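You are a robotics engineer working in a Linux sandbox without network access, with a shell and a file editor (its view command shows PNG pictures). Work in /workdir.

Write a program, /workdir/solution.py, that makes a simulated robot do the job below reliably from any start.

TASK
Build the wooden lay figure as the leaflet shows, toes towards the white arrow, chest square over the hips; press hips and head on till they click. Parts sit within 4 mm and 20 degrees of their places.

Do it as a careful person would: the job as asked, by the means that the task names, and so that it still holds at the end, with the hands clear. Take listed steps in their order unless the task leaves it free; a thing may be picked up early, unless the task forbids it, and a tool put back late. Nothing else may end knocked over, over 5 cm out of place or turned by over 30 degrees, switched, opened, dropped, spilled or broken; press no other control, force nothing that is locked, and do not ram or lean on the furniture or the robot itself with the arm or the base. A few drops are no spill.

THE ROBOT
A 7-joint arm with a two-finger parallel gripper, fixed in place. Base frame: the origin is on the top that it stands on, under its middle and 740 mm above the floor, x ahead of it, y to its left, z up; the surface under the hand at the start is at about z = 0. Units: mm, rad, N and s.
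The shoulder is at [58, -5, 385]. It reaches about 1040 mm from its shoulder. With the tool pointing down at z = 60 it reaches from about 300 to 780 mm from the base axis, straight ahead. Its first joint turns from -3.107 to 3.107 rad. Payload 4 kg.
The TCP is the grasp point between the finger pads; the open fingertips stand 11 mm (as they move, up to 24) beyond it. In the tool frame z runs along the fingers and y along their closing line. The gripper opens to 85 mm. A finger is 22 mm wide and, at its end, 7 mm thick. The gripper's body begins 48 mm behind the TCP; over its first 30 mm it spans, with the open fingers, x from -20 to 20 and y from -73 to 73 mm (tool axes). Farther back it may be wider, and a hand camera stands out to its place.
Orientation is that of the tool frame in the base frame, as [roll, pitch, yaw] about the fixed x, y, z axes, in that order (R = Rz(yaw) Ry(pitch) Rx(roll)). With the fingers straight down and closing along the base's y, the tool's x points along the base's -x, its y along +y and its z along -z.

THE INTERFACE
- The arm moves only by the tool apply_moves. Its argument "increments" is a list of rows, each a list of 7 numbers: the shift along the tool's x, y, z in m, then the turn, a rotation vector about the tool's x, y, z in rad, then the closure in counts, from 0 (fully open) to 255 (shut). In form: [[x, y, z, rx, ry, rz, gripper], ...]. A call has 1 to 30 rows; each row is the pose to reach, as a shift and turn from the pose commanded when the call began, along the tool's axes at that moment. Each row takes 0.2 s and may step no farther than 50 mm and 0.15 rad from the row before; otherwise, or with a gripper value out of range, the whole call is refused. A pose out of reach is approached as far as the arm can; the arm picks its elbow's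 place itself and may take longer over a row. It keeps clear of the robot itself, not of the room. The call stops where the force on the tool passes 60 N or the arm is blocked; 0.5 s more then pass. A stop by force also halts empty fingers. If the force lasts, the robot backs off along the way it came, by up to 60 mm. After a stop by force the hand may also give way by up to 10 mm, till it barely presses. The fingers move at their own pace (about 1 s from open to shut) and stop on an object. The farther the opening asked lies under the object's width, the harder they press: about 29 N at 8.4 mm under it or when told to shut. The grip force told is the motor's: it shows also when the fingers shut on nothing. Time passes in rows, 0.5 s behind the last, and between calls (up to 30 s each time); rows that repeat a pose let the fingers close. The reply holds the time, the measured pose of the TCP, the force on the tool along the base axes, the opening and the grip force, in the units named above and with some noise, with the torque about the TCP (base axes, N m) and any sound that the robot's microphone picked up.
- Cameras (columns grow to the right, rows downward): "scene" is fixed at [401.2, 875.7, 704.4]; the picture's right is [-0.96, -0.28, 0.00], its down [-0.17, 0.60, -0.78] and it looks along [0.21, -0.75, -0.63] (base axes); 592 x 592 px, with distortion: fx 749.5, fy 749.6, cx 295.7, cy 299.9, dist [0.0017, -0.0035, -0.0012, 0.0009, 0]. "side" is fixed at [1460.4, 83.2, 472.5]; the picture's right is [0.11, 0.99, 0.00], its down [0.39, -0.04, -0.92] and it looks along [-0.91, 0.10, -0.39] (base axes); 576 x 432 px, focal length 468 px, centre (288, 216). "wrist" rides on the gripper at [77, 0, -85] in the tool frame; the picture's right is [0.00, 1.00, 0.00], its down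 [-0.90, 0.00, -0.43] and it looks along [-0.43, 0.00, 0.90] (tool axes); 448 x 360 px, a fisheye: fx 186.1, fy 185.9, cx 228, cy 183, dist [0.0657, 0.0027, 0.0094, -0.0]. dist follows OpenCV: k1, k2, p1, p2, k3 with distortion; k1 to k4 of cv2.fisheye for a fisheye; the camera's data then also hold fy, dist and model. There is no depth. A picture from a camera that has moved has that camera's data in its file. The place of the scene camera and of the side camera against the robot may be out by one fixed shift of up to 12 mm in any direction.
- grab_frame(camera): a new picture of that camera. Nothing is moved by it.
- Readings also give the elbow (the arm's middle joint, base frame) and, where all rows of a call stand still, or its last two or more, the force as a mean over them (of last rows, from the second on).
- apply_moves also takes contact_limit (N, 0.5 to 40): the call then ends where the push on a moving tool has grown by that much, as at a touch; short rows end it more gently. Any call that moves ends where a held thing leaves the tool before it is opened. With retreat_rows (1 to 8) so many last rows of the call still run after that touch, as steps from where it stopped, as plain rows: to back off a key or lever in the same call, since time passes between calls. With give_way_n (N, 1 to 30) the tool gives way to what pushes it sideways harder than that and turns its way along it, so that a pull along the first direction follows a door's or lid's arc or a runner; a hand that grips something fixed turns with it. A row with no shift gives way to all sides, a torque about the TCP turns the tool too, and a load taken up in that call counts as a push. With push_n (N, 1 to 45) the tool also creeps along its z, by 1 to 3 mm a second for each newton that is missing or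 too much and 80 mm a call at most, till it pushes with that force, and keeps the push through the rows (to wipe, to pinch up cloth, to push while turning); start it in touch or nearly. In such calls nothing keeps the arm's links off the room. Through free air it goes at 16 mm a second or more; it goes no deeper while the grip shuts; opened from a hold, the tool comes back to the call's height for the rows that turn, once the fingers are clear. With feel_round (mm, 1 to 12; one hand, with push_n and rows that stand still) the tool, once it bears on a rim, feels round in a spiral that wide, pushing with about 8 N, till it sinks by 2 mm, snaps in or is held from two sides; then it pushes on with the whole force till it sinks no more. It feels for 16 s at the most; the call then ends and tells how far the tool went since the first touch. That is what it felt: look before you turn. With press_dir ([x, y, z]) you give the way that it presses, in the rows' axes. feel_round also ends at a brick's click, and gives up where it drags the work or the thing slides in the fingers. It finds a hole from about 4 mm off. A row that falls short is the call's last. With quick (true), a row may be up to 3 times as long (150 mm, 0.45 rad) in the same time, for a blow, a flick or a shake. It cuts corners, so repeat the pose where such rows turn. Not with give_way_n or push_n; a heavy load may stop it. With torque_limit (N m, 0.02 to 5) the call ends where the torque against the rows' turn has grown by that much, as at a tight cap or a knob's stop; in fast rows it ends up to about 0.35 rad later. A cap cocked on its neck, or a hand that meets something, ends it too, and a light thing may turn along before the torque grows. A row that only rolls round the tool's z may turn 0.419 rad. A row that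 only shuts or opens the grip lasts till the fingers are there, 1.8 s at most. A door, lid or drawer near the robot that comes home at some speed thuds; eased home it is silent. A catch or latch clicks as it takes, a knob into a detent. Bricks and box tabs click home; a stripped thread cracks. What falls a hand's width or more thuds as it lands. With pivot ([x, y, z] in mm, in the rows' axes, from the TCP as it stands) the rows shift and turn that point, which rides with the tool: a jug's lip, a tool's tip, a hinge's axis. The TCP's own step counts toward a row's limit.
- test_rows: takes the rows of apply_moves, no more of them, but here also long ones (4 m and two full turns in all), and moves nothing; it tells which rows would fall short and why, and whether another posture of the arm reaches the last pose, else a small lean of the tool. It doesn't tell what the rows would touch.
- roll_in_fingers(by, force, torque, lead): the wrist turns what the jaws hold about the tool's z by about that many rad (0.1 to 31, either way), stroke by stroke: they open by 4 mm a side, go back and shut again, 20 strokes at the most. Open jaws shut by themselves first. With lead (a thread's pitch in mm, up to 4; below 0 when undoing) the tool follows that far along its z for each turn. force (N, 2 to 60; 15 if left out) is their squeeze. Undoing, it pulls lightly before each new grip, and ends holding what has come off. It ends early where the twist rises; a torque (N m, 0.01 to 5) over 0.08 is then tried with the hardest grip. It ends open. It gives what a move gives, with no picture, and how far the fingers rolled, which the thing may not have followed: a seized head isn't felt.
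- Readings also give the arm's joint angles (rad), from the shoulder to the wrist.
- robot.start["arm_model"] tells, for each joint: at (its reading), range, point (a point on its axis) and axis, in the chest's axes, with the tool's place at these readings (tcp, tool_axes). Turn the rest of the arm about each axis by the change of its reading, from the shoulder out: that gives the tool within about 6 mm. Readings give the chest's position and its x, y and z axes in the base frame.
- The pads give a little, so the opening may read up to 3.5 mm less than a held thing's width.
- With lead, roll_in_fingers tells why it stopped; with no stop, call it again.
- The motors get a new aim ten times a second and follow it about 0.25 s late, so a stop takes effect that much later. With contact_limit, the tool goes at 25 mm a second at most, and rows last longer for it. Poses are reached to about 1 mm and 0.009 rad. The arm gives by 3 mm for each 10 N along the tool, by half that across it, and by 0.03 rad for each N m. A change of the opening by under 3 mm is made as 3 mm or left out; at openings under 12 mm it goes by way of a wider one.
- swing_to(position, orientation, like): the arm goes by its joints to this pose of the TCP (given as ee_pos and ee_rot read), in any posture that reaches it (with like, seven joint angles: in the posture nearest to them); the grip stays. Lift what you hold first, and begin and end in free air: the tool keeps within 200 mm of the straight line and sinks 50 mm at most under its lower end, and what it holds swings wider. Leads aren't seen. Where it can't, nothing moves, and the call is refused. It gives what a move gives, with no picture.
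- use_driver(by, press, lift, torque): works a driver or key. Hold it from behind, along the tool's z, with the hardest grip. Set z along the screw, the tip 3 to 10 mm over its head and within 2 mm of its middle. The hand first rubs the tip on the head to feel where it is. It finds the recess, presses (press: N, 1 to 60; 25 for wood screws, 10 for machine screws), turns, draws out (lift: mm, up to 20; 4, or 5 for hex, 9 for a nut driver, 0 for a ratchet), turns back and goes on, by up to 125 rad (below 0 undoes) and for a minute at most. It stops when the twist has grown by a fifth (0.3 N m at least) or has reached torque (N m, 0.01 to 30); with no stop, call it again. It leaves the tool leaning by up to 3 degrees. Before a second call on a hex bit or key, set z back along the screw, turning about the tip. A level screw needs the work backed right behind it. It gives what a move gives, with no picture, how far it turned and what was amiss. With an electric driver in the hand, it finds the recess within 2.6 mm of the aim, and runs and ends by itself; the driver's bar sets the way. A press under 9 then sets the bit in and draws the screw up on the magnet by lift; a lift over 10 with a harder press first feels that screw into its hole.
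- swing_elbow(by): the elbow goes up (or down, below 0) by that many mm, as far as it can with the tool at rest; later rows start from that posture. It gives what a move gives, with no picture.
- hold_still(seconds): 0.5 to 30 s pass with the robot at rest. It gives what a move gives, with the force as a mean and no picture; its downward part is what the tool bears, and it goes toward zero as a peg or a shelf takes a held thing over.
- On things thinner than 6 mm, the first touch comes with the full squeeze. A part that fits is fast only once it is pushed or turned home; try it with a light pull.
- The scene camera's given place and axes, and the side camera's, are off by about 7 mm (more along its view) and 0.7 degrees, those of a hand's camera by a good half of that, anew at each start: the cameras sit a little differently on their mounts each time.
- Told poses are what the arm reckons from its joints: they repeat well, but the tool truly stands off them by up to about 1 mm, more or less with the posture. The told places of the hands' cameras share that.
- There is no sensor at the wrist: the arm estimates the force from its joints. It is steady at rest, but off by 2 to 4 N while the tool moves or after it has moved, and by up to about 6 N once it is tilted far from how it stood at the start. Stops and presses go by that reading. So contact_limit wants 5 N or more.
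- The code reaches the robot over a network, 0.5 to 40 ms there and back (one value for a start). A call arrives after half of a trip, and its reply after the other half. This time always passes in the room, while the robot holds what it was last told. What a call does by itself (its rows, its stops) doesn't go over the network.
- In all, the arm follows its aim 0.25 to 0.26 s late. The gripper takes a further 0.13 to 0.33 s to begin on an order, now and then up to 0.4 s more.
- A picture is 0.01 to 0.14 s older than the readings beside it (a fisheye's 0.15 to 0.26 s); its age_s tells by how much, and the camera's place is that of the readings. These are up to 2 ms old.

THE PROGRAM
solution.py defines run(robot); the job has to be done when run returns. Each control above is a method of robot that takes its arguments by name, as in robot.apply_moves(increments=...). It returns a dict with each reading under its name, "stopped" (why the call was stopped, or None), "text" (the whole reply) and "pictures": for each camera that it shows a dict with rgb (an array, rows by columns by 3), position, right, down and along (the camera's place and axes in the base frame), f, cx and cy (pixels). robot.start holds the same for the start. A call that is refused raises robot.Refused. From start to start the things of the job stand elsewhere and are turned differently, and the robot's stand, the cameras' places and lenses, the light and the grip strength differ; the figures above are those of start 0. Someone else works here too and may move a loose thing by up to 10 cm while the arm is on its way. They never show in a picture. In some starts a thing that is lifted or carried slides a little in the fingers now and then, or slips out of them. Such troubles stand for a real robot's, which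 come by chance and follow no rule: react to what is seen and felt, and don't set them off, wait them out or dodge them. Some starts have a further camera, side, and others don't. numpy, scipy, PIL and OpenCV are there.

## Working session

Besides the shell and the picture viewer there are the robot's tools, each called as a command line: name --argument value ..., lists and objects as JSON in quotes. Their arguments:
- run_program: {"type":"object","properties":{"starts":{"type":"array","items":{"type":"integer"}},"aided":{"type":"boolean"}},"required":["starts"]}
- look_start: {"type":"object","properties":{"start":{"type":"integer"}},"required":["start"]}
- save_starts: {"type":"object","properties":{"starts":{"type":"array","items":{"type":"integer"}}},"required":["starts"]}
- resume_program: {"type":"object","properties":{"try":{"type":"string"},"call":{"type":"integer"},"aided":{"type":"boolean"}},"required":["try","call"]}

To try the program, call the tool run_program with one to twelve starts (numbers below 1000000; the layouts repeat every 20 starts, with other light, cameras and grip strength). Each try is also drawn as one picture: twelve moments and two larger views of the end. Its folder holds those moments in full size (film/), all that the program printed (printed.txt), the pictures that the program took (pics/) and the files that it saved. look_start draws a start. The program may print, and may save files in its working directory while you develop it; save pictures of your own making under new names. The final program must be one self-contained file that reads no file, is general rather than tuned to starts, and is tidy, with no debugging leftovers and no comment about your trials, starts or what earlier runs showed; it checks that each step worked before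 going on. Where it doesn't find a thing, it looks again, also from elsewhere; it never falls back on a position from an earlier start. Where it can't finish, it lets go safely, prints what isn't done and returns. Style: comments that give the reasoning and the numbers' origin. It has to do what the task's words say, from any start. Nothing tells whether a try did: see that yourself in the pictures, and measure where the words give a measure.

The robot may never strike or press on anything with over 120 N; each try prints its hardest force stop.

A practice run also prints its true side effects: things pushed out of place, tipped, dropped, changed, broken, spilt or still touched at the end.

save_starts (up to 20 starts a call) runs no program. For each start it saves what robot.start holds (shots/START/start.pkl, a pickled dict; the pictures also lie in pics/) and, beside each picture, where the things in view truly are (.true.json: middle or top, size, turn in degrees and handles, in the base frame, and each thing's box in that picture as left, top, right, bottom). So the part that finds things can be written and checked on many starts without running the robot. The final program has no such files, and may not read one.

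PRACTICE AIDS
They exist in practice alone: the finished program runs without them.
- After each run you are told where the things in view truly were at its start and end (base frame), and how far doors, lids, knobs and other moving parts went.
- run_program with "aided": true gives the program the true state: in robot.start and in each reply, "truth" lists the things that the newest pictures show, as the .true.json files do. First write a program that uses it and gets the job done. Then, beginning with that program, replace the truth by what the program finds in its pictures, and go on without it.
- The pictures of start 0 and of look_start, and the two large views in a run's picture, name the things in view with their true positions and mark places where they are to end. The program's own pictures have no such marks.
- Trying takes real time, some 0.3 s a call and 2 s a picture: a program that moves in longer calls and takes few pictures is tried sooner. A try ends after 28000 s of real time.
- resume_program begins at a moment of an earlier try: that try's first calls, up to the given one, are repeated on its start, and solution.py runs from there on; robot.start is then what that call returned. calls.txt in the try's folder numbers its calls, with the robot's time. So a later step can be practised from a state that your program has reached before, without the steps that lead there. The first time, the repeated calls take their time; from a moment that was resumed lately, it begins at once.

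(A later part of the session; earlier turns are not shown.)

View /workdir/w/a.png

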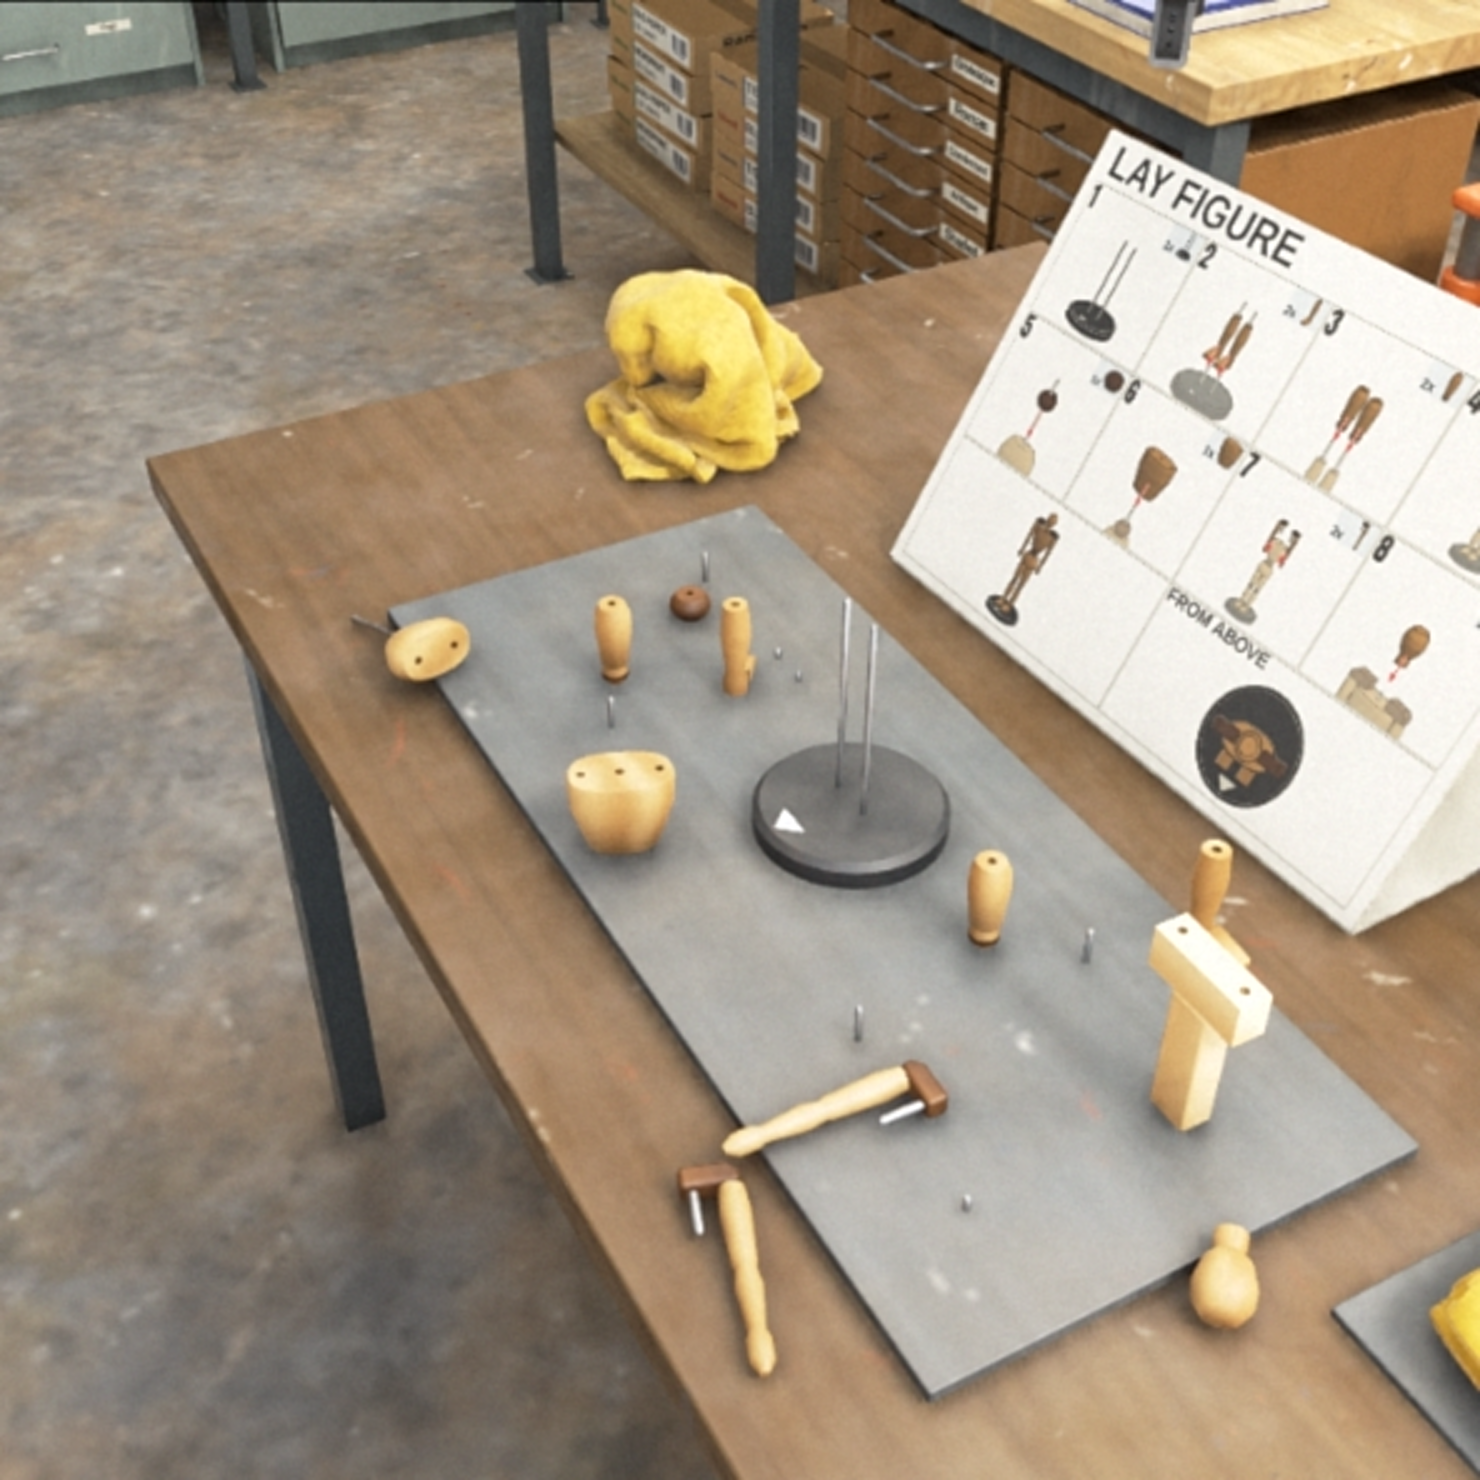

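View /workdir/w/m0.png

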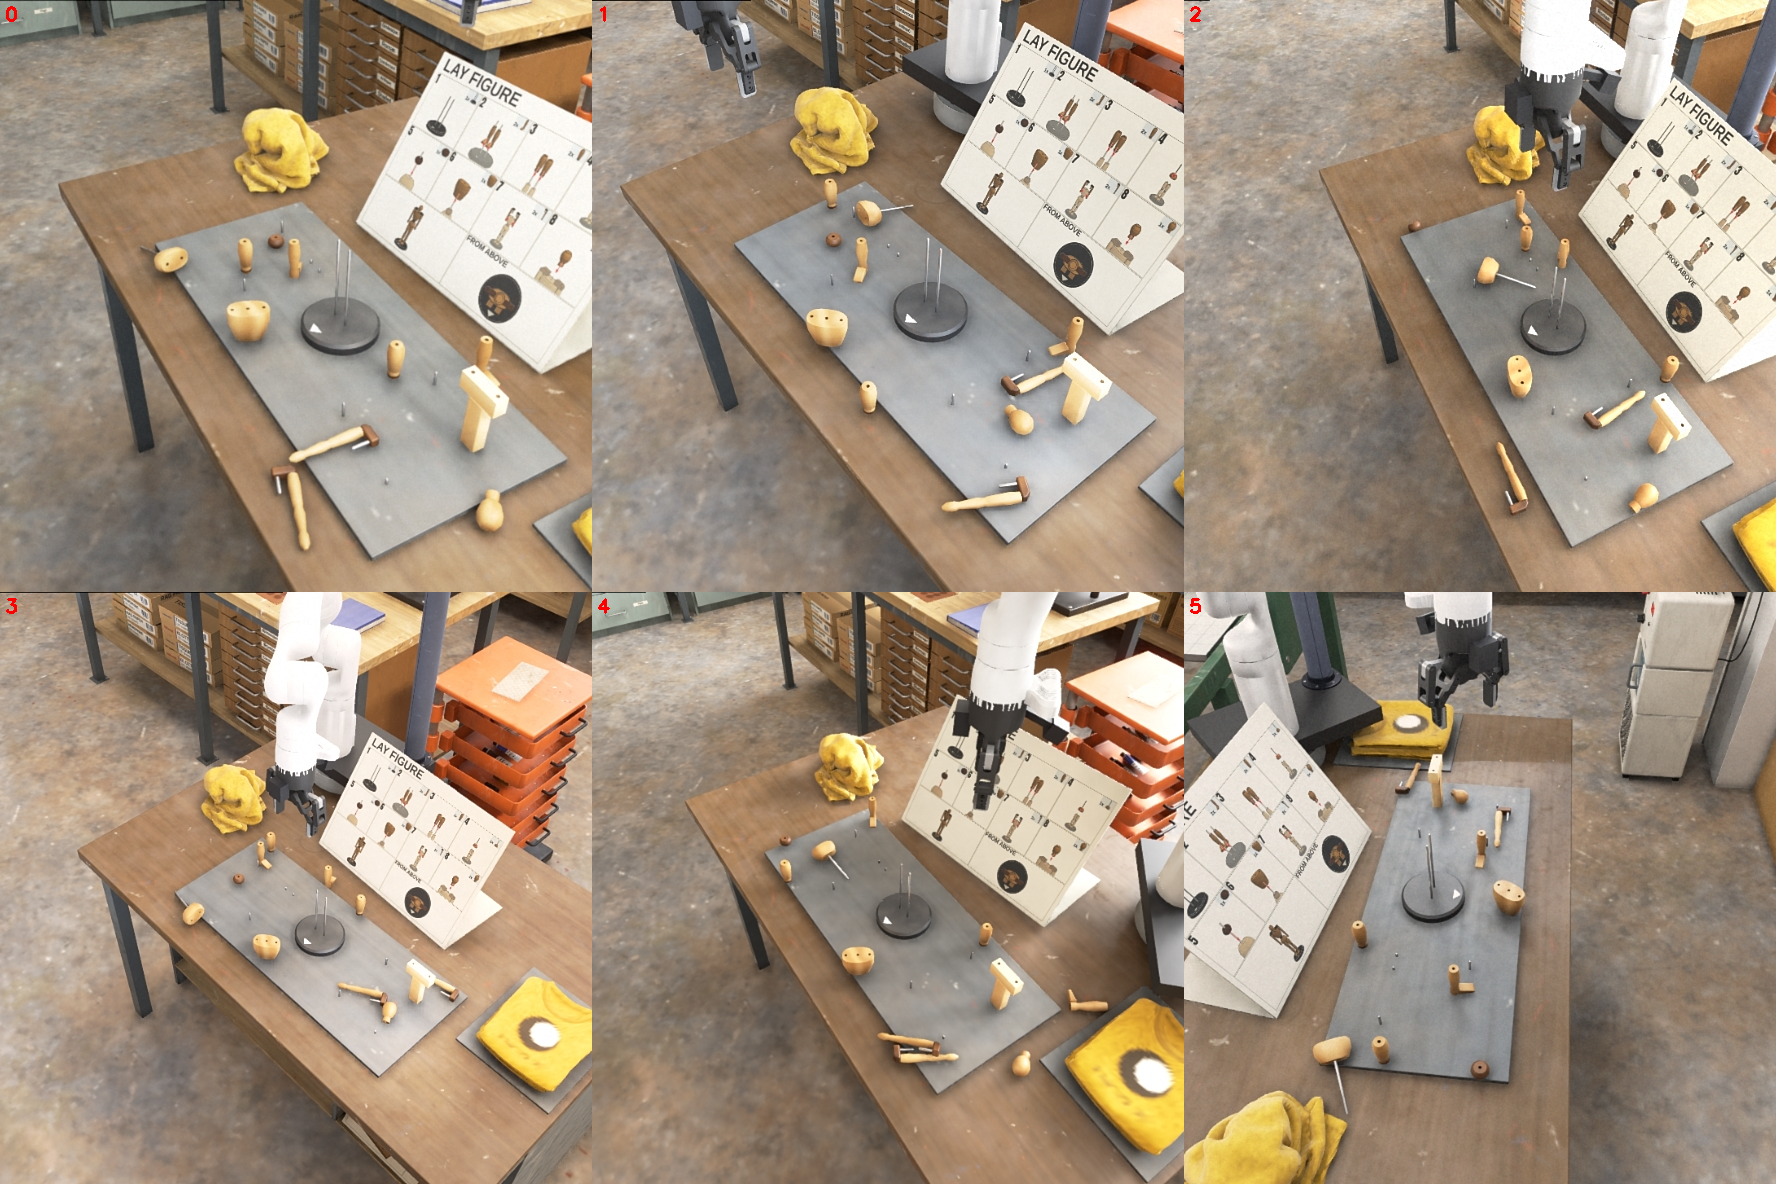

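View /workdir/w/m1.png

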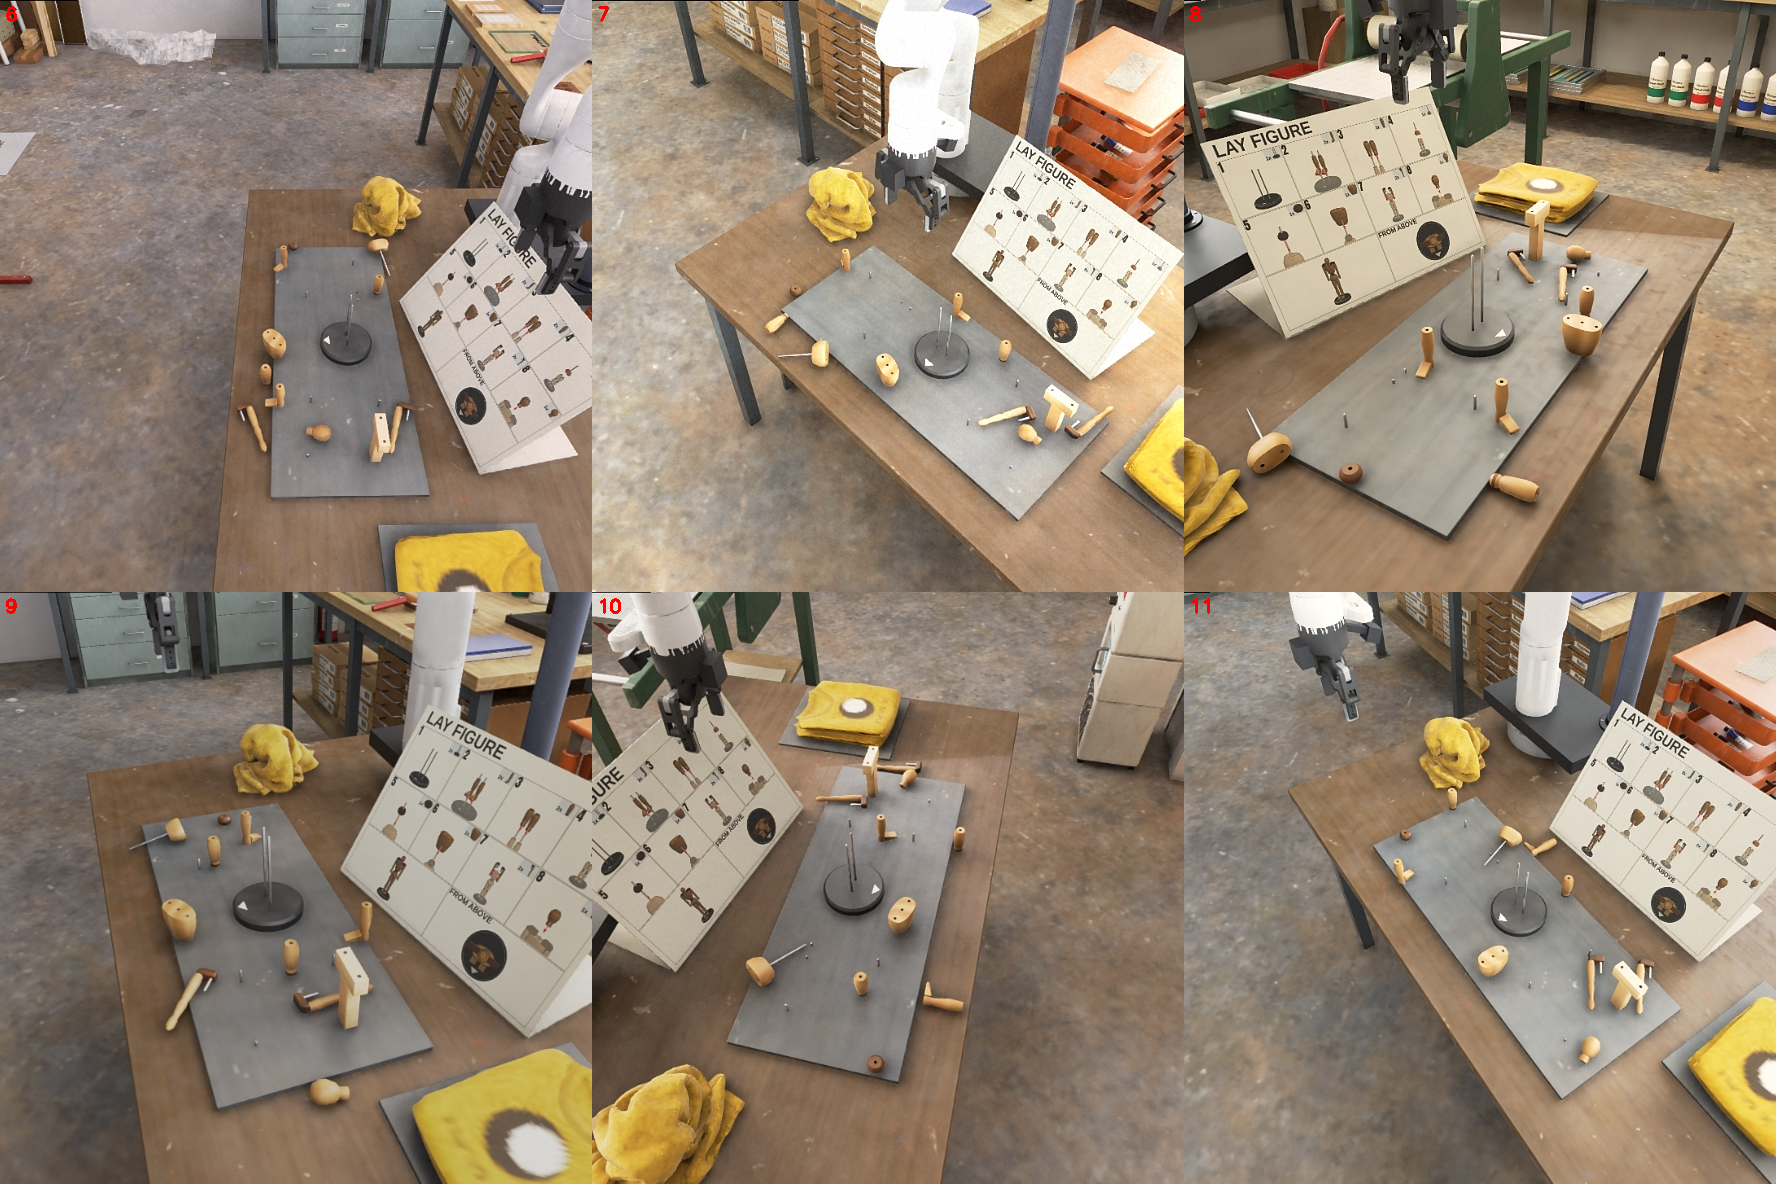

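View /workdir/w/m2.png

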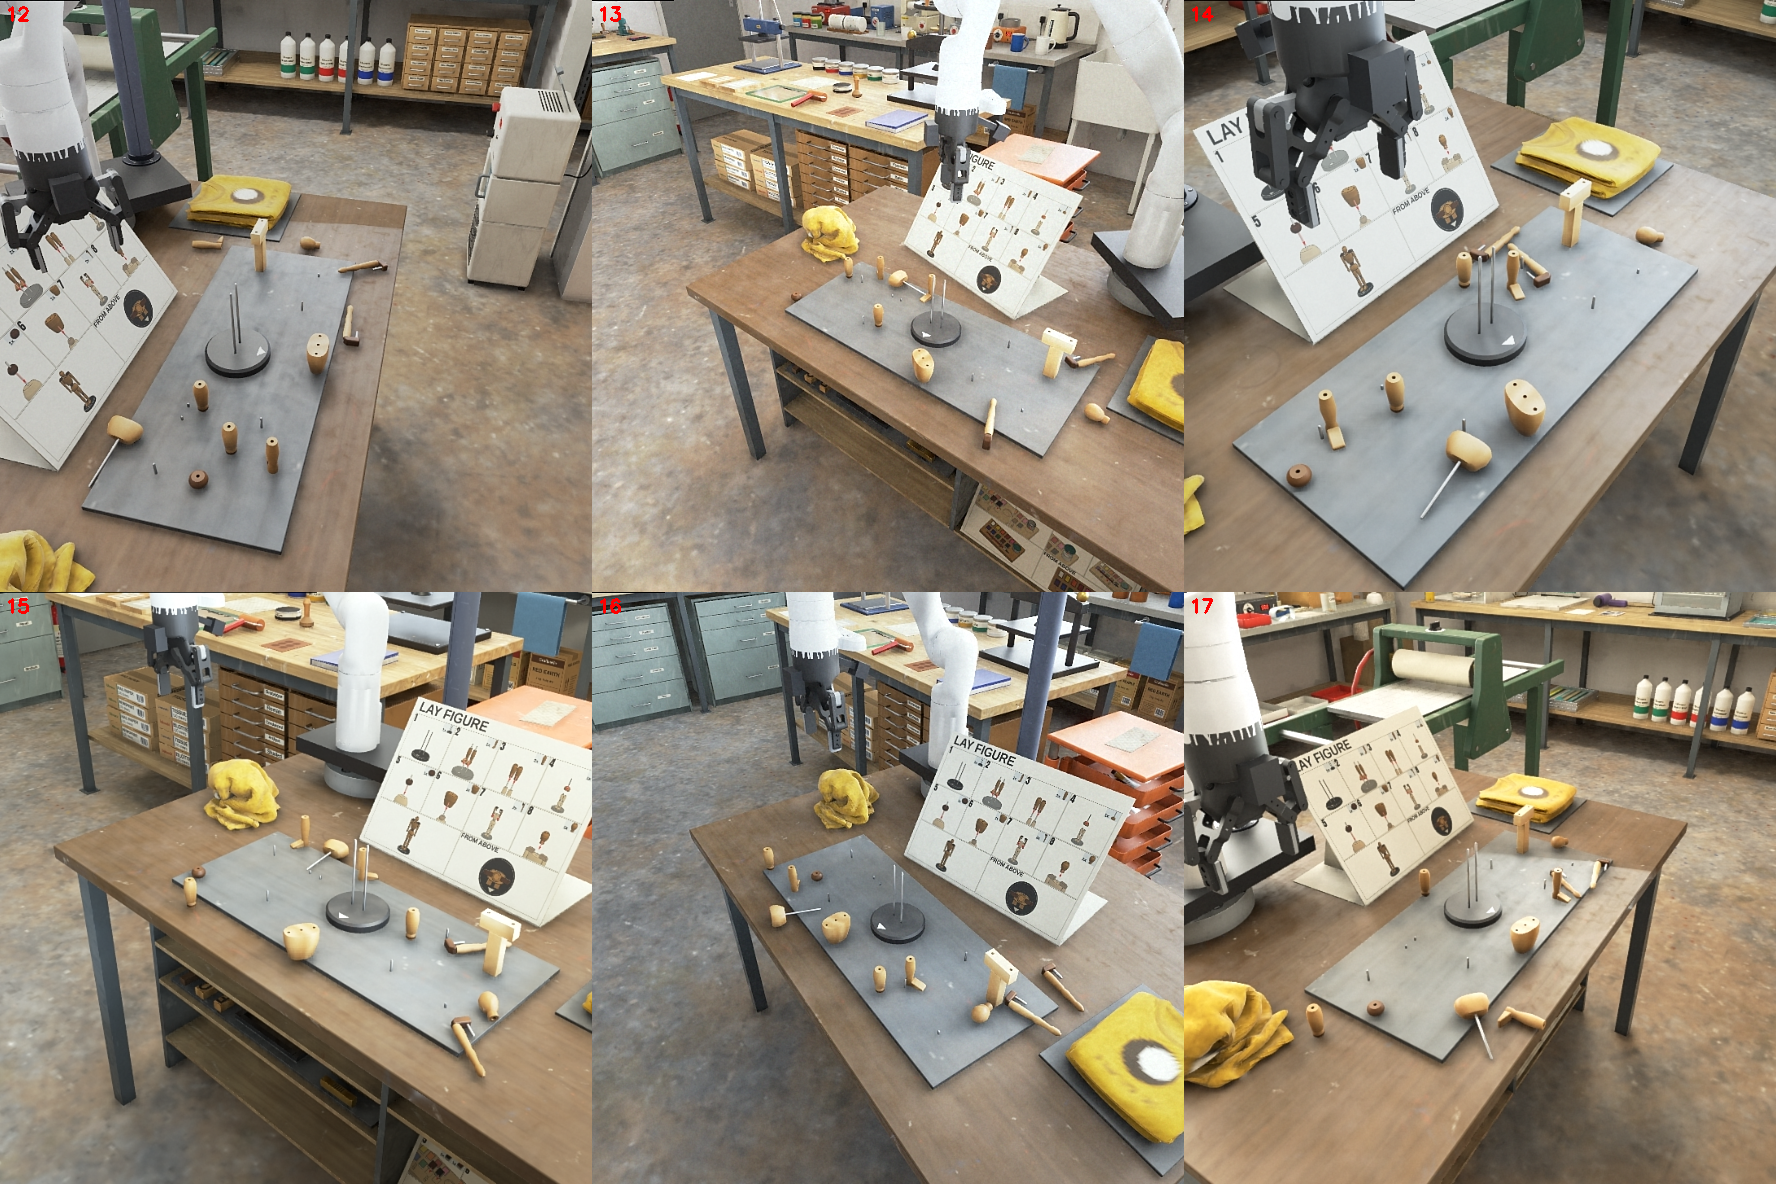

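View /workdir/w/m3.png

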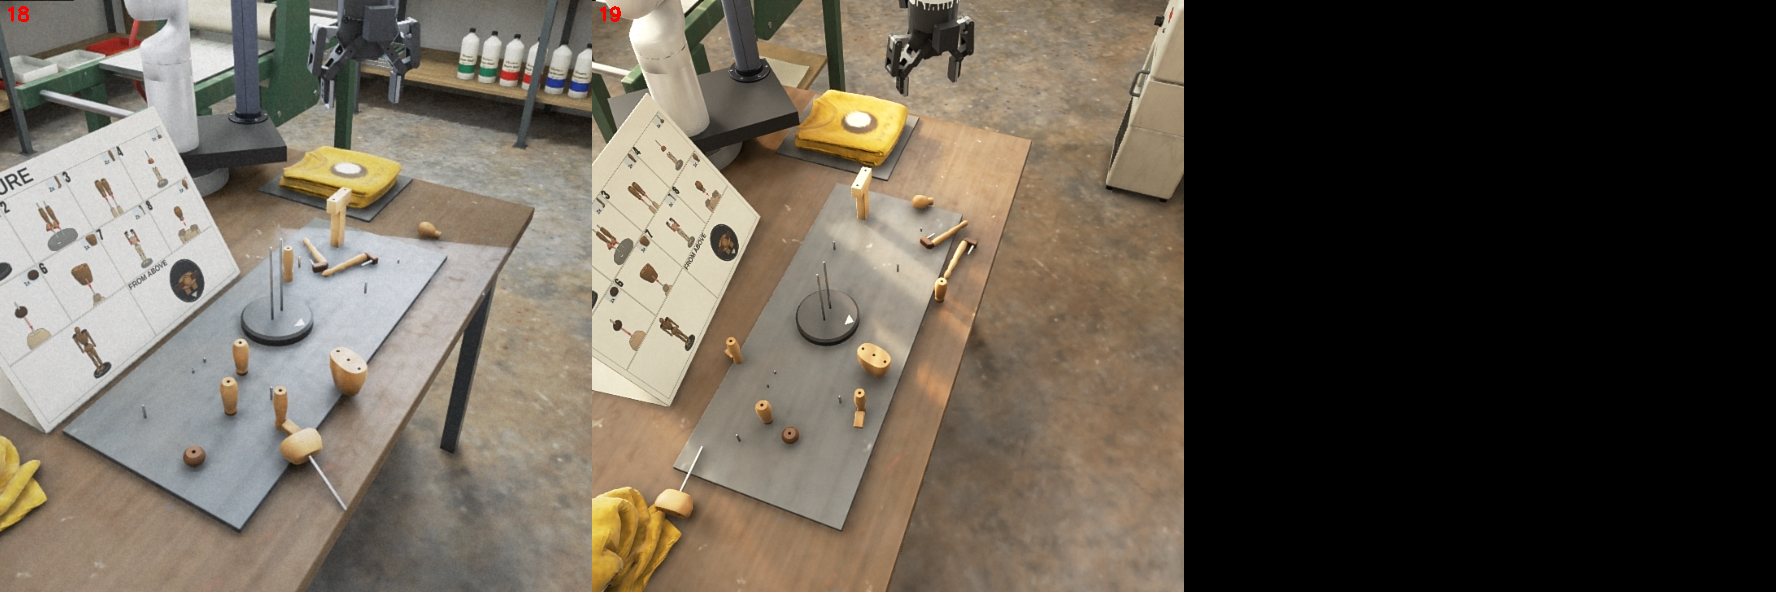

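```bash
cd /workdir; cat > w/tr.py <<'E'
import json,glob,pickle,numpy as np
def truth(s):
    T=[]
    for f in sorted(glob.glob(f'/workdir/shots/{s}/pics/*.true.json')):
        for t in json.load(open(f))['things']:
            if not any(u['name']==t['name'] and u['centre']==t['centre'] for u in T): T.append(t)
    return T
def start(s): return pickle.load(open(f'/workdir/shots/{s}/start.pkl','rb'))
E
cd w; python3 -c "
from tr import *
for s in range(20):
    d=start(s)
    print('---',s,d['ee_pos'],d['ee_rot'],list(d['pictures']),d['pictures']['scene']['position'],round(d['pictures']['scene']['f']))
    T=truth(s)
    print('; '.join('%s %s y%d t%d'%(t['name'].replace('figure ',''),[int(x) for x in t['centre']],t.get('yaw',0),t.get('tilt',0)) for t in sorted(T,key=lambda t:t['name'])))
print(set((t['name'],tuple(t.get('size',()))) for s in range(20) for t in truth(s)))
"
```

```text
--- 0 [470.8, -271.7, 340.1] [-3.141, 0.0, 3.141] ['scene', 'wrist', 'side'] [401.2 875.7 704.4] 750
arm [543, 395, 6] y-155 t89; arm [517, 310, 15] y-48 t89; chest [677, 147, 34] y24 t0; head [335, 343, 14] y-179 t96; hips [877, 12, 15] y58 t105; shin [659, -14, 40] y5 t0; shin [359, 139, 40] y-128 t0; thigh [731, 9, 37] y80 t0; thigh [474, 167, 37] y123 t0; waist ball [709, -70, 17] y-115 t0; lay leaflet [383, -112, 133] y138 t0; yellow t-shirt [789, -344, 32] y0 t0
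--- 1 [561.8, 38.7, 285.4] [-3.141, 0.002, 3.14] ['scene', 'wrist', 'side'] [916.8 850.7 766.6] 668
arm [604, 633, 15] y60 t89; arm [424, 549, 15] y80 t89; chest [613, 320, 34] y132 t0; head [500, 585, 21] y-151 t76; hips [372, 148, 16] y-99 t103; shin [497, 239, 40] y127 t0; shin [364, 539, 40] y65 t0; stand [465, 370, 80] y90 t0; thigh [440, 76, 37] y155 t0; thigh [635, 445, 28] y83 t0; waist ball [490, 154, 17] y33 t0; lay board [485, 370, 55] y90 t0; yellow t-shirt [314, -101, 32] y0 t0
--- 2 [471.9, 304.7, 312.9] [3.141, 0.0, 3.14] ['scene', 'wrist', 'side'] [831.6 860.3 826.3] 596
arm [653, 567, 6] y176 t89; arm [455, 542, 15] y100 t89; chest [571, 447, 34] y-107 t0; head [502, 679, 21] y-36 t76; hips [485, 243, 19] y-134 t99; shin [385, 111, 40] y-171 t0; shin [373, 243, 40] y-29 t0; stand [465, 370, 80] y90 t0; thigh [420, 188, 37] y48 t0; thigh [357, 534, 37] y53 t0; waist ball [585, 40, 12] y143 t39; lay board [485, 370, 55] y90 t0; lay leaflet [192, 359, 133] y87 t0
--- 3 [461.9, 285.8, 299.5] [-3.141, 0.0, -3.142] ['scene', 'wrist', 'side'] [1231.1 1122.4 1358.8] 791
arm [510, 539, 16] y-150 t89; arm [382, 626, 15] y-169 t89; chest [584, 330, 34] y126 t0; head [506, 610, 22] y-2 t76; hips [626, 99, 16] y-6 t96; shin [409, 123, 40] y-178 t0; shin [331, 266, 31] y-74 t0; stand [465, 370, 80] y90 t0; thigh [367, 101, 37] y-73 t0; thigh [354, 383, 37] y52 t0; waist ball [488, 124, 17] y29 t0; lay board [485, 370, 55] y90 t0; lay leaflet [179, 372, 133] y86 t0
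--- 4 [449.8, 97.1, 359.4] [-3.141, 0.0, -3.142] ['scene', 'wrist', 'side'] [454.4 766.1 878.8] 546
arm [505, 363, 20] y-92 t88; arm [475, 371, 13] y104 t89; chest [620, 234, 34] y-165 t0; head [318, 356, 12] y150 t77; hips [733, -12, 19] y-130 t99; shin [684, -166, 40] y-167 t0; shin [211, 214, 9] y10 t88; stand [562, 96, 80] y135 t0; thigh [818, 51, 37] y33 t0; thigh [402, 129, 37] y-87 t0; waist ball [859, -57, 17] y33 t0; lay board [576, 110, 55] y135 t0; lay leaflet [397, -144, 133] y143 t0
--- 5 [516.4, 139.5, 314.4] [-3.141, 0.0, 3.141] ['scene', 'wrist', 'side'] [1142.3 -334.7  810. ] 602
arm [261, 180, 14] y40 t87; arm [505, 231, 15] y-132 t89; chest [663, 109, 34] y-167 t0; head [383, 221, 21] y128 t76; hips [747, -271, 15] y71 t105; shin [741, -51, 40] y150 t0; shin [544, 146, 40] y42 t0; stand [562, 25, 80] y135 t0; thigh [762, -208, 37] y-37 t0; thigh [572, -125, 37] y101 t0; waist ball [862, -114, 17] y59 t0; lay board [576, 39, 55] y135 t0; lay leaflet [397, -189, 133] y128 t0
--- 6 [236.9, 395.0, 357.0] [-3.142, 0.002, -3.141] ['scene', 'wrist', 'side'] [585.  875.3 803.8] 465
arm [657, 461, 6] y-159 t89; arm [382, 470, 15] y-19 t89; chest [617, 291, 34] y-52 t0; head [533, 480, 21] y-65 t76; hips [347, 2, 15] y-168 t105; shin [606, 30, 40] y130 t0; shin [614, 412, 40] y88 t0; stand [465, 270, 80] y90 t0; thigh [379, 120, 37] y79 t0; thigh [633, 360, 28] y-148 t0; waist ball [574, -45, 17] y-155 t0; lay board [485, 270, 55] y90 t0; lay leaflet [196, 330, 133] y100 t0
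--- 7 [467.9, 276.1, 343.0] [3.141, 0.0, -3.14] ['scene', 'wrist', 'side'] [1087.5  864.9 1148.6] 689
arm [378, 662, 15] y83 t89; arm [488, 555, 15] y-116 t89; chest [581, 334, 34] y-109 t0; head [486, 605, 21] y50 t76; hips [663, 174, 11] y46 t101; shin [441, 57, 40] y-29 t0; shin [363, 329, 40] y-168 t0; stand [465, 370, 80] y90 t0; thigh [648, 73, 10] y-76 t85; thigh [385, 461, 37] y-86 t0; waist ball [564, 32, 8] y139 t0; lay board [485, 370, 55] y90 t0; lay leaflet [173, 414, 133] y82 t0
--- 8 [318.7, 358.4, 330.5] [3.142, 0.0, -3.142] ['scene', 'wrist', 'side'] [ 878.5 -401.2  585.3] 654
arm [437, 475, 15] y-130 t89; arm [524, 461, 15] y-157 t89; chest [611, 311, 34] y-179 t0; head [503, 553, 21] y-12 t76; hips [347, -48, 17] y-116 t92; shin [593, 126, 40] y66 t0; shin [447, 162, 40] y10 t0; stand [465, 270, 80] y90 t0; thigh [648, 43, 10] y-94 t85; thigh [586, 388, 37] y121 t0; waist ball [484, -40, 17] y-87 t0; lay board [485, 270, 55] y90 t0; lay leaflet [184, 348, 133] y75 t0
--- 9 [544.6, 17.2, 332.0] [-3.14, 0.002, 3.14] ['scene', 'wrist', 'side'] [665.9 984.2 613.2] 618
arm [436, 476, 15] y96 t89; arm [616, 427, 14] y-36 t87; chest [604, 290, 34] y116 t0; head [496, 613, 13] y73 t76; hips [602, 18, 16] y92 t103; shin [438, 69, 40] y-63 t0; shin [361, 377, 40] y81 t0; stand [465, 270, 80] y90 t0; thigh [517, 128, 37] y162 t0; thigh [476, 416, 37] y-53 t0; waist ball [469, -6, 17] y-114 t0; lay board [485, 270, 55] y90 t0; yellow t-shirt [314, -201, 32] y0 t0
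--- 10 [229.9, 424.8, 290.3] [-3.14, 0.0, -3.142] ['scene', 'wrist', 'side'] [ 676.4 -208.2  847.1] 568
arm [381, 578, 15] y102 t89; arm [465, 716, 6] y-85 t89; chest [566, 315, 34] y-111 t0; head [501, 665, 21] y-161 t76; hips [386, 200, 19] y144 t99; shin [661, 198, 9] y-178 t88; shin [493, 507, 40] y121 t0; stand [465, 370, 80] y90 t0; thigh [532, 176, 37] y-12 t0; thigh [632, 515, 28] y-31 t0; waist ball [582, 66, 17] y-133 t0; lay board [485, 370, 55] y90 t0; lay leaflet [168, 370, 133] y78 t0
--- 11 [542.5, 29.5, 312.1] [3.142, 0.002, 3.14] ['scene', 'wrist', 'side'] [804.4 842.7 872.4] 524
arm [394, 620, 15] y-41 t89; arm [327, 675, 14] y-45 t88; chest [529, 493, 34] y177 t0; head [486, 707, 21] y-28 t76; hips [355, 269, 19] y107 t99; shin [556, 218, 40] y-78 t0; shin [268, 303, 9] y-2 t88; thigh [367, 105, 37] y-31 t0; thigh [312, 438, 37] y124 t0; waist ball [499, 122, 17] y-85 t0; yellow t-shirt [264, -51, 32] y0 t0
--- 12 [552.7, -108.6, 284.2] [-3.14, 0.0, -3.14] ['scene', 'wrist', 'side'] [1210.9 -212.1  705.8] 579
arm [477, 424, 13] y176 t97; arm [598, 310, 6] y-131 t89; chest [656, 194, 34] y-42 t0; head [343, 384, 12] y10 t76; hips [650, -154, 15] y35 t105; shin [780, 35, 40] y-115 t0; shin [220, 202, 9] y-126 t88; stand [562, 96, 80] y135 t0; thigh [733, -5, 37] y69 t0; thigh [641, -5, 37] y83 t0; waist ball [756, -65, 17] y83 t0; lay board [576, 110, 55] y135 t0; lay leaflet [417, -138, 133] y134 t0; yellow t-shirt [789, -344, 32] y0 t0
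--- 13 [541.7, 48.8, 324.0] [-3.142, 0.002, 3.142] ['scene', 'wrist', 'side'] [744.7 883.9 693.5] 482
arm [267, 221, 14] y104 t87; arm [513, 354, 11] y-113 t84; chest [614, 229, 34] y102 t0; head [319, 359, 12] y87 t76; hips [597, -63, 23] y-140 t93; shin [663, -134, 40] y1 t0; shin [560, -23, 40] y122 t0; stand [562, 96, 80] y135 t0; thigh [742, -136, 37] y-162 t0; thigh [685, 65, 37] y-122 t0; waist ball [872, -71, 8] y-20 t0; lay board [576, 110, 55] y135 t0; lay leaflet [395, -160, 133] y119 t0
--- 14 [449.3, 99.6, 357.5] [-3.142, 0.002, 3.14] ['scene', 'wrist', 'side'] [ 827.5 -202.4  659.2] 691
arm [299, 493, 15] y5 t89; arm [366, 475, 15] y72 t89; chest [542, 231, 34] y-21 t0; head [474, 662, 12] y-3 t76; hips [528, 114, 19] y7 t99; shin [385, 80, 40] y63 t0; shin [390, 419, 40] y61 t0; stand [415, 320, 80] y90 t0; thigh [412, 155, 37] y-102 t0; thigh [326, 383, 37] y-137 t0; waist ball [400, 17, 17] y-99 t0; lay board [435, 320, 55] y90 t0
--- 15 [543.1, 15.6, 329.3] [3.141, 0.002, 3.142] ['scene', 'wrist', 'side'] [1336.  1094.9  764.5] 787
arm [601, 699, 14] y-32 t87; arm [397, 568, 15] y56 t89; chest [617, 385, 34] y-26 t0; head [520, 671, 21] y3 t76; hips [371, 198, 14] y97 t93; shin [363, 128, 40] y71 t0; shin [362, 302, 40] y-127 t0; thigh [645, 141, 28] y-83 t0; thigh [455, 477, 37] y118 t0; waist ball [579, 79, 17] y-115 t0; yellow t-shirt [314, -101, 32] y0 t0
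--- 16 [508.5, 191.7, 352.0] [3.142, 0.0, 3.14] ['scene', 'wrist', 'side'] [901.9 983.6 732.1] 522
arm [308, 666, 6] y-6 t89; arm [401, 680, 15] y16 t88; chest [585, 338, 34] y-174 t0; head [475, 633, 21] y147 t76; hips [620, 229, 14] y-107 t93; shin [583, 146, 40] y-36 t0; shin [528, 515, 40] y-155 t0; stand [465, 370, 80] y90 t0; thigh [602, 57, 37] y163 t0; thigh [586, 492, 37] y-65 t0; waist ball [530, 147, 17] y-103 t0; lay board [485, 370, 55] y90 t0
--- 17 [470.7, -155.4, 334.6] [3.14, -0.002, -3.142] ['scene', 'wrist', 'side'] [ 947.6 -459.6  639.1] 574
arm [580, 444, 15] y-121 t89; arm [622, 507, 15] y-164 t89; chest [600, 224, 34] y-104 t0; head [496, 581, 21] y27 t74; hips [636, 23, 15] y52 t105; shin [679, 69, 9] y2 t88; shin [588, 393, 40] y86 t0; thigh [434, -102, 28] y-100 t0; thigh [356, 267, 37] y81 t0; waist ball [482, -28, 17] y174 t0; yellow t-shirt [314, -201, 32] y0 t0
--- 18 [490.4, 234.0, 321.0] [3.141, 0.0, -3.14] ['scene', 'wrist', 'side'] [1305.7  -66.2  614.8] 627
arm [450, 247, 15] y-158 t89; arm [394, 194, 15] y97 t89; chest [720, 155, 34] y23 t0; head [365, 430, 13] y-63 t76; hips [851, 82, 14] y112 t104; shin [774, 61, 40] y130 t0; shin [444, 141, 40] y-104 t0; stand [562, 96, 80] y135 t0; thigh [730, -3, 37] y-100 t0; thigh [660, 24, 37] y16 t0; waist ball [795, -56, 17] y-175 t0; lay board [576, 110, 55] y135 t0; lay leaflet [488, -150, 133] y135 t0
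--- 19 [369.9, 375.9, 277.5] [-3.141, 0.0, -3.141] ['scene', 'wrist', 'side'] [1111.3  -60.8  865. ] 588
arm [476, 374, 15] y15 t89; arm [543, 370, 6] y-142 t89; chest [689, 126, 34] y-150 t0; head [391, 368, 21] y41 t74; hips [735, -195, 14] y-130 t93; shin [753, 72, 40] y57 t0; shin [566, -73, 40] y-68 t0; stand [562, 96, 80] y135 t0; thigh [698, -60, 37] y28 t0; thigh [604, 293, 28] y104 t0; waist ball [739, -37, 17] y124 t0; folded yellow t-shirt [120, 332, 37] y136 t0; folded yellow t-shirt [116, 322, 16] y134 t0; lay board [576, 110, 55] y135 t0; shirt board [120, 325, 3] y135 t0
{('shirt board', (220.0, 260.0, 6.0)), ('figure head', (28.0, 28.0, 43.0)), ('folded yellow t-shirt', (189.0, 229.0, 21.0)), ('figure hips', (52.0, 31.0, 102.0)), ('lay figure leaflet', (420.0, 193.0, 265.0)), ('figure chest', (58.0, 35.0, 50.0)), ('lay figure board', (640.0, 270.0, 109.0)), ('figure thigh', (22.0, 22.0, 56.0)), ('figure stand', (110.0, 110.0, 141.0)), ('yellow t-shirt', ()), ('figure shin', (18.0, 39.0, 62.0)), ('figure waist ball', (27.0, 27.0, 16.0)), ('figure arm', (31.0, 14.0, 106.0))}
```

```bash
cd /workdir/w; python3 -c "
import cv2,numpy as np
i=cv2.imread('../shots/8/pics/000_scene.png')
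src=np.float32([[17,143],[250,88],[306,254],[103,337]])
dst=np.float32([[0,0],[1400,0],[1400,1000],[0,1000]])
cv2.imwrite('a.png',cv2.warpPerspective(i,cv2.getPerspectiveTransform(src,dst),(1400,1000),flags=cv2.INTER_LANCZOS4))
"; grep -h -A0 -o '"name": "figure stand"[^}]*}' ../shots/1/pics/*.true.json;  grep -h -A0 -o '"name": "lay figure board"[^}]*}' ../shots/1/pics/*.true.json
```

```text
"name": "figure stand", "centre": [465.0, 370.0, 80.0], "size": [110.0, 110.0, 141.0], "yaw": 90.0, "tilt": 0, "foot_top_z": [9.0, 150.0], "box": [301, 238, 376, 342]}
--
"name": "figure stand", "centre": [465.0, 370.0, 80.0], "size": [110.0, 110.0, 141.0], "yaw": 90.0, "tilt": 0, "foot_top_z": [9.0, 150.0], "box": [188, 213, 256, 312]}
--
"name": "figure stand", "centre": [465.0, 370.0, 80.0], "size": [110.0, 110.0, 141.0], "yaw": 90.0, "tilt": 0, "foot_top_z": [9.0, 150.0], "box": [350, 75, 438, 142]}
"name": "lay figure board", "centre": [485.0, 370.0, 55.0], "size": [640.0, 270.0, 109.0], "yaw": 90.0, "tilt": 0, "foot_top_z": [0.0, 109.0], "box": [142, 181, 565, 545]}
--
"name": "lay figure board", "centre": [485.0, 370.0, 55.0], "size": [640.0, 270.0, 109.0], "yaw": 90.0, "tilt": 0, "foot_top_z": [0.0, 109.0], "box": [0, 203, 384, 432]}
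--
"name": "lay figure board", "centre": [485.0, 370.0, 55.0], "size": [640.0, 270.0, 109.0], "yaw": 90.0, "tilt": 0, "foot_top_z": [0.0, 109.0], "box": [232, 30, 462, 175]}
```

View /workdir/w/a.png

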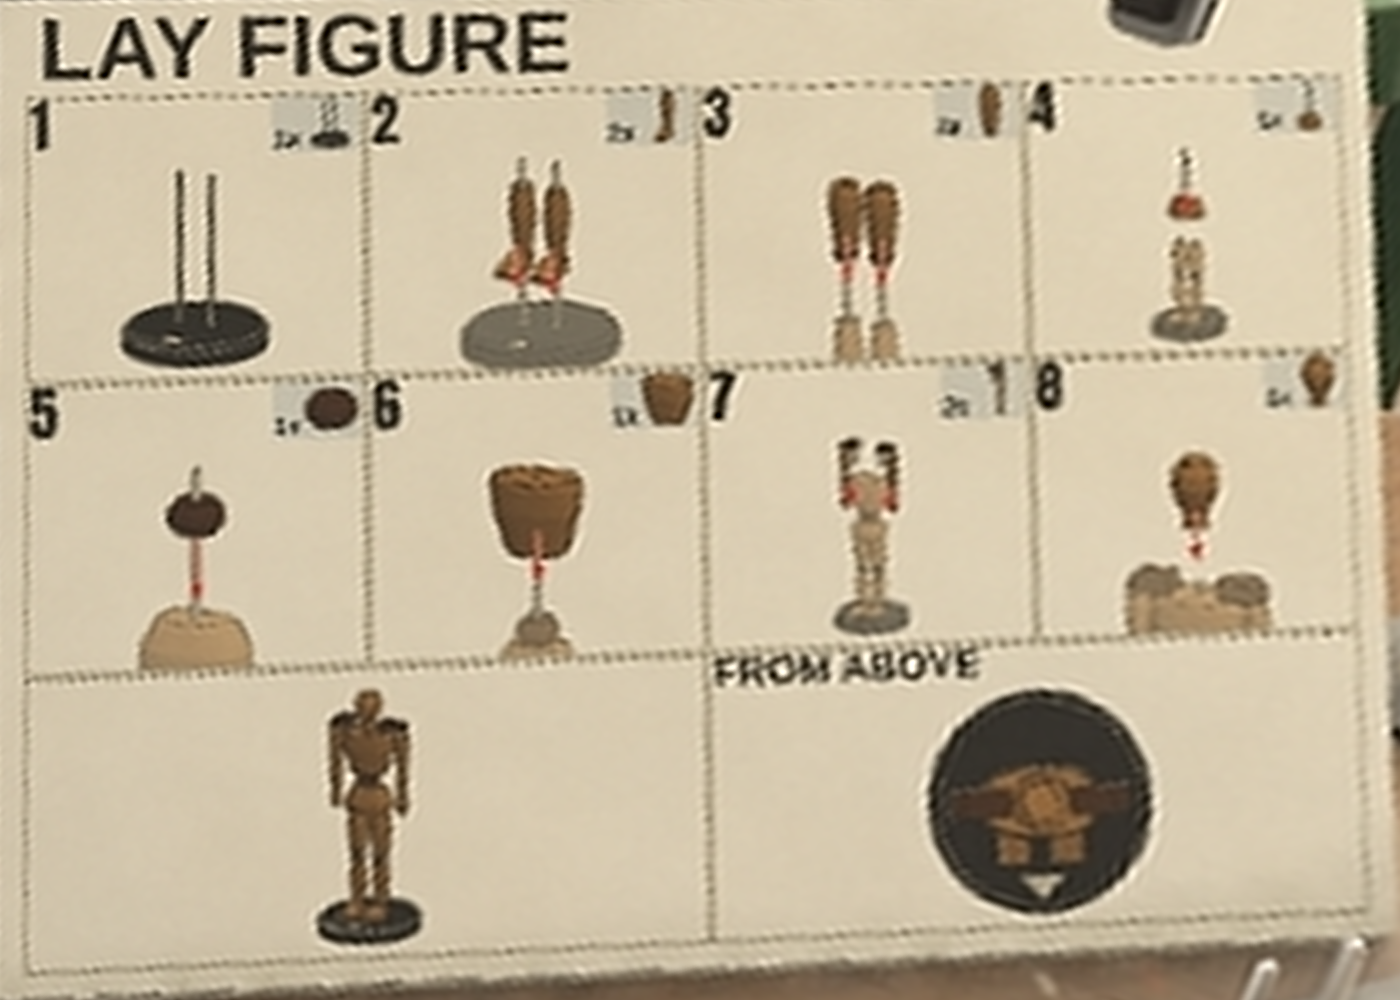

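look_start --start 14

```text
clock: 0.0
ee_pos: [449.3, 99.6, 357.5]
ee_rot: [-3.142, 0.002, 3.14]
force: [0.0, 0.0, 0.0]
ft_torque: [0.0, 0.0, 0.0]
gripper_width: 85.1
gripper_force: 0.1
joint angles: [-0.545, 0.543, -1.222, 1.677, 0.529, 1.299, 2.361]
elbow: [237.0, -117.8, 748.1]
chest position: [0.1, 0.1, 384.8]
chest axes: [[1.0, -0.0002, 0.0], [0.0002, 1.0, 0.0], [0.0, 0.0, 1.0]]
pictures: runs/002_start14/pics/000_scene.png, runs/002_start14/pics/000_wrist.png, runs/002_start14/pics/000_side.png
```

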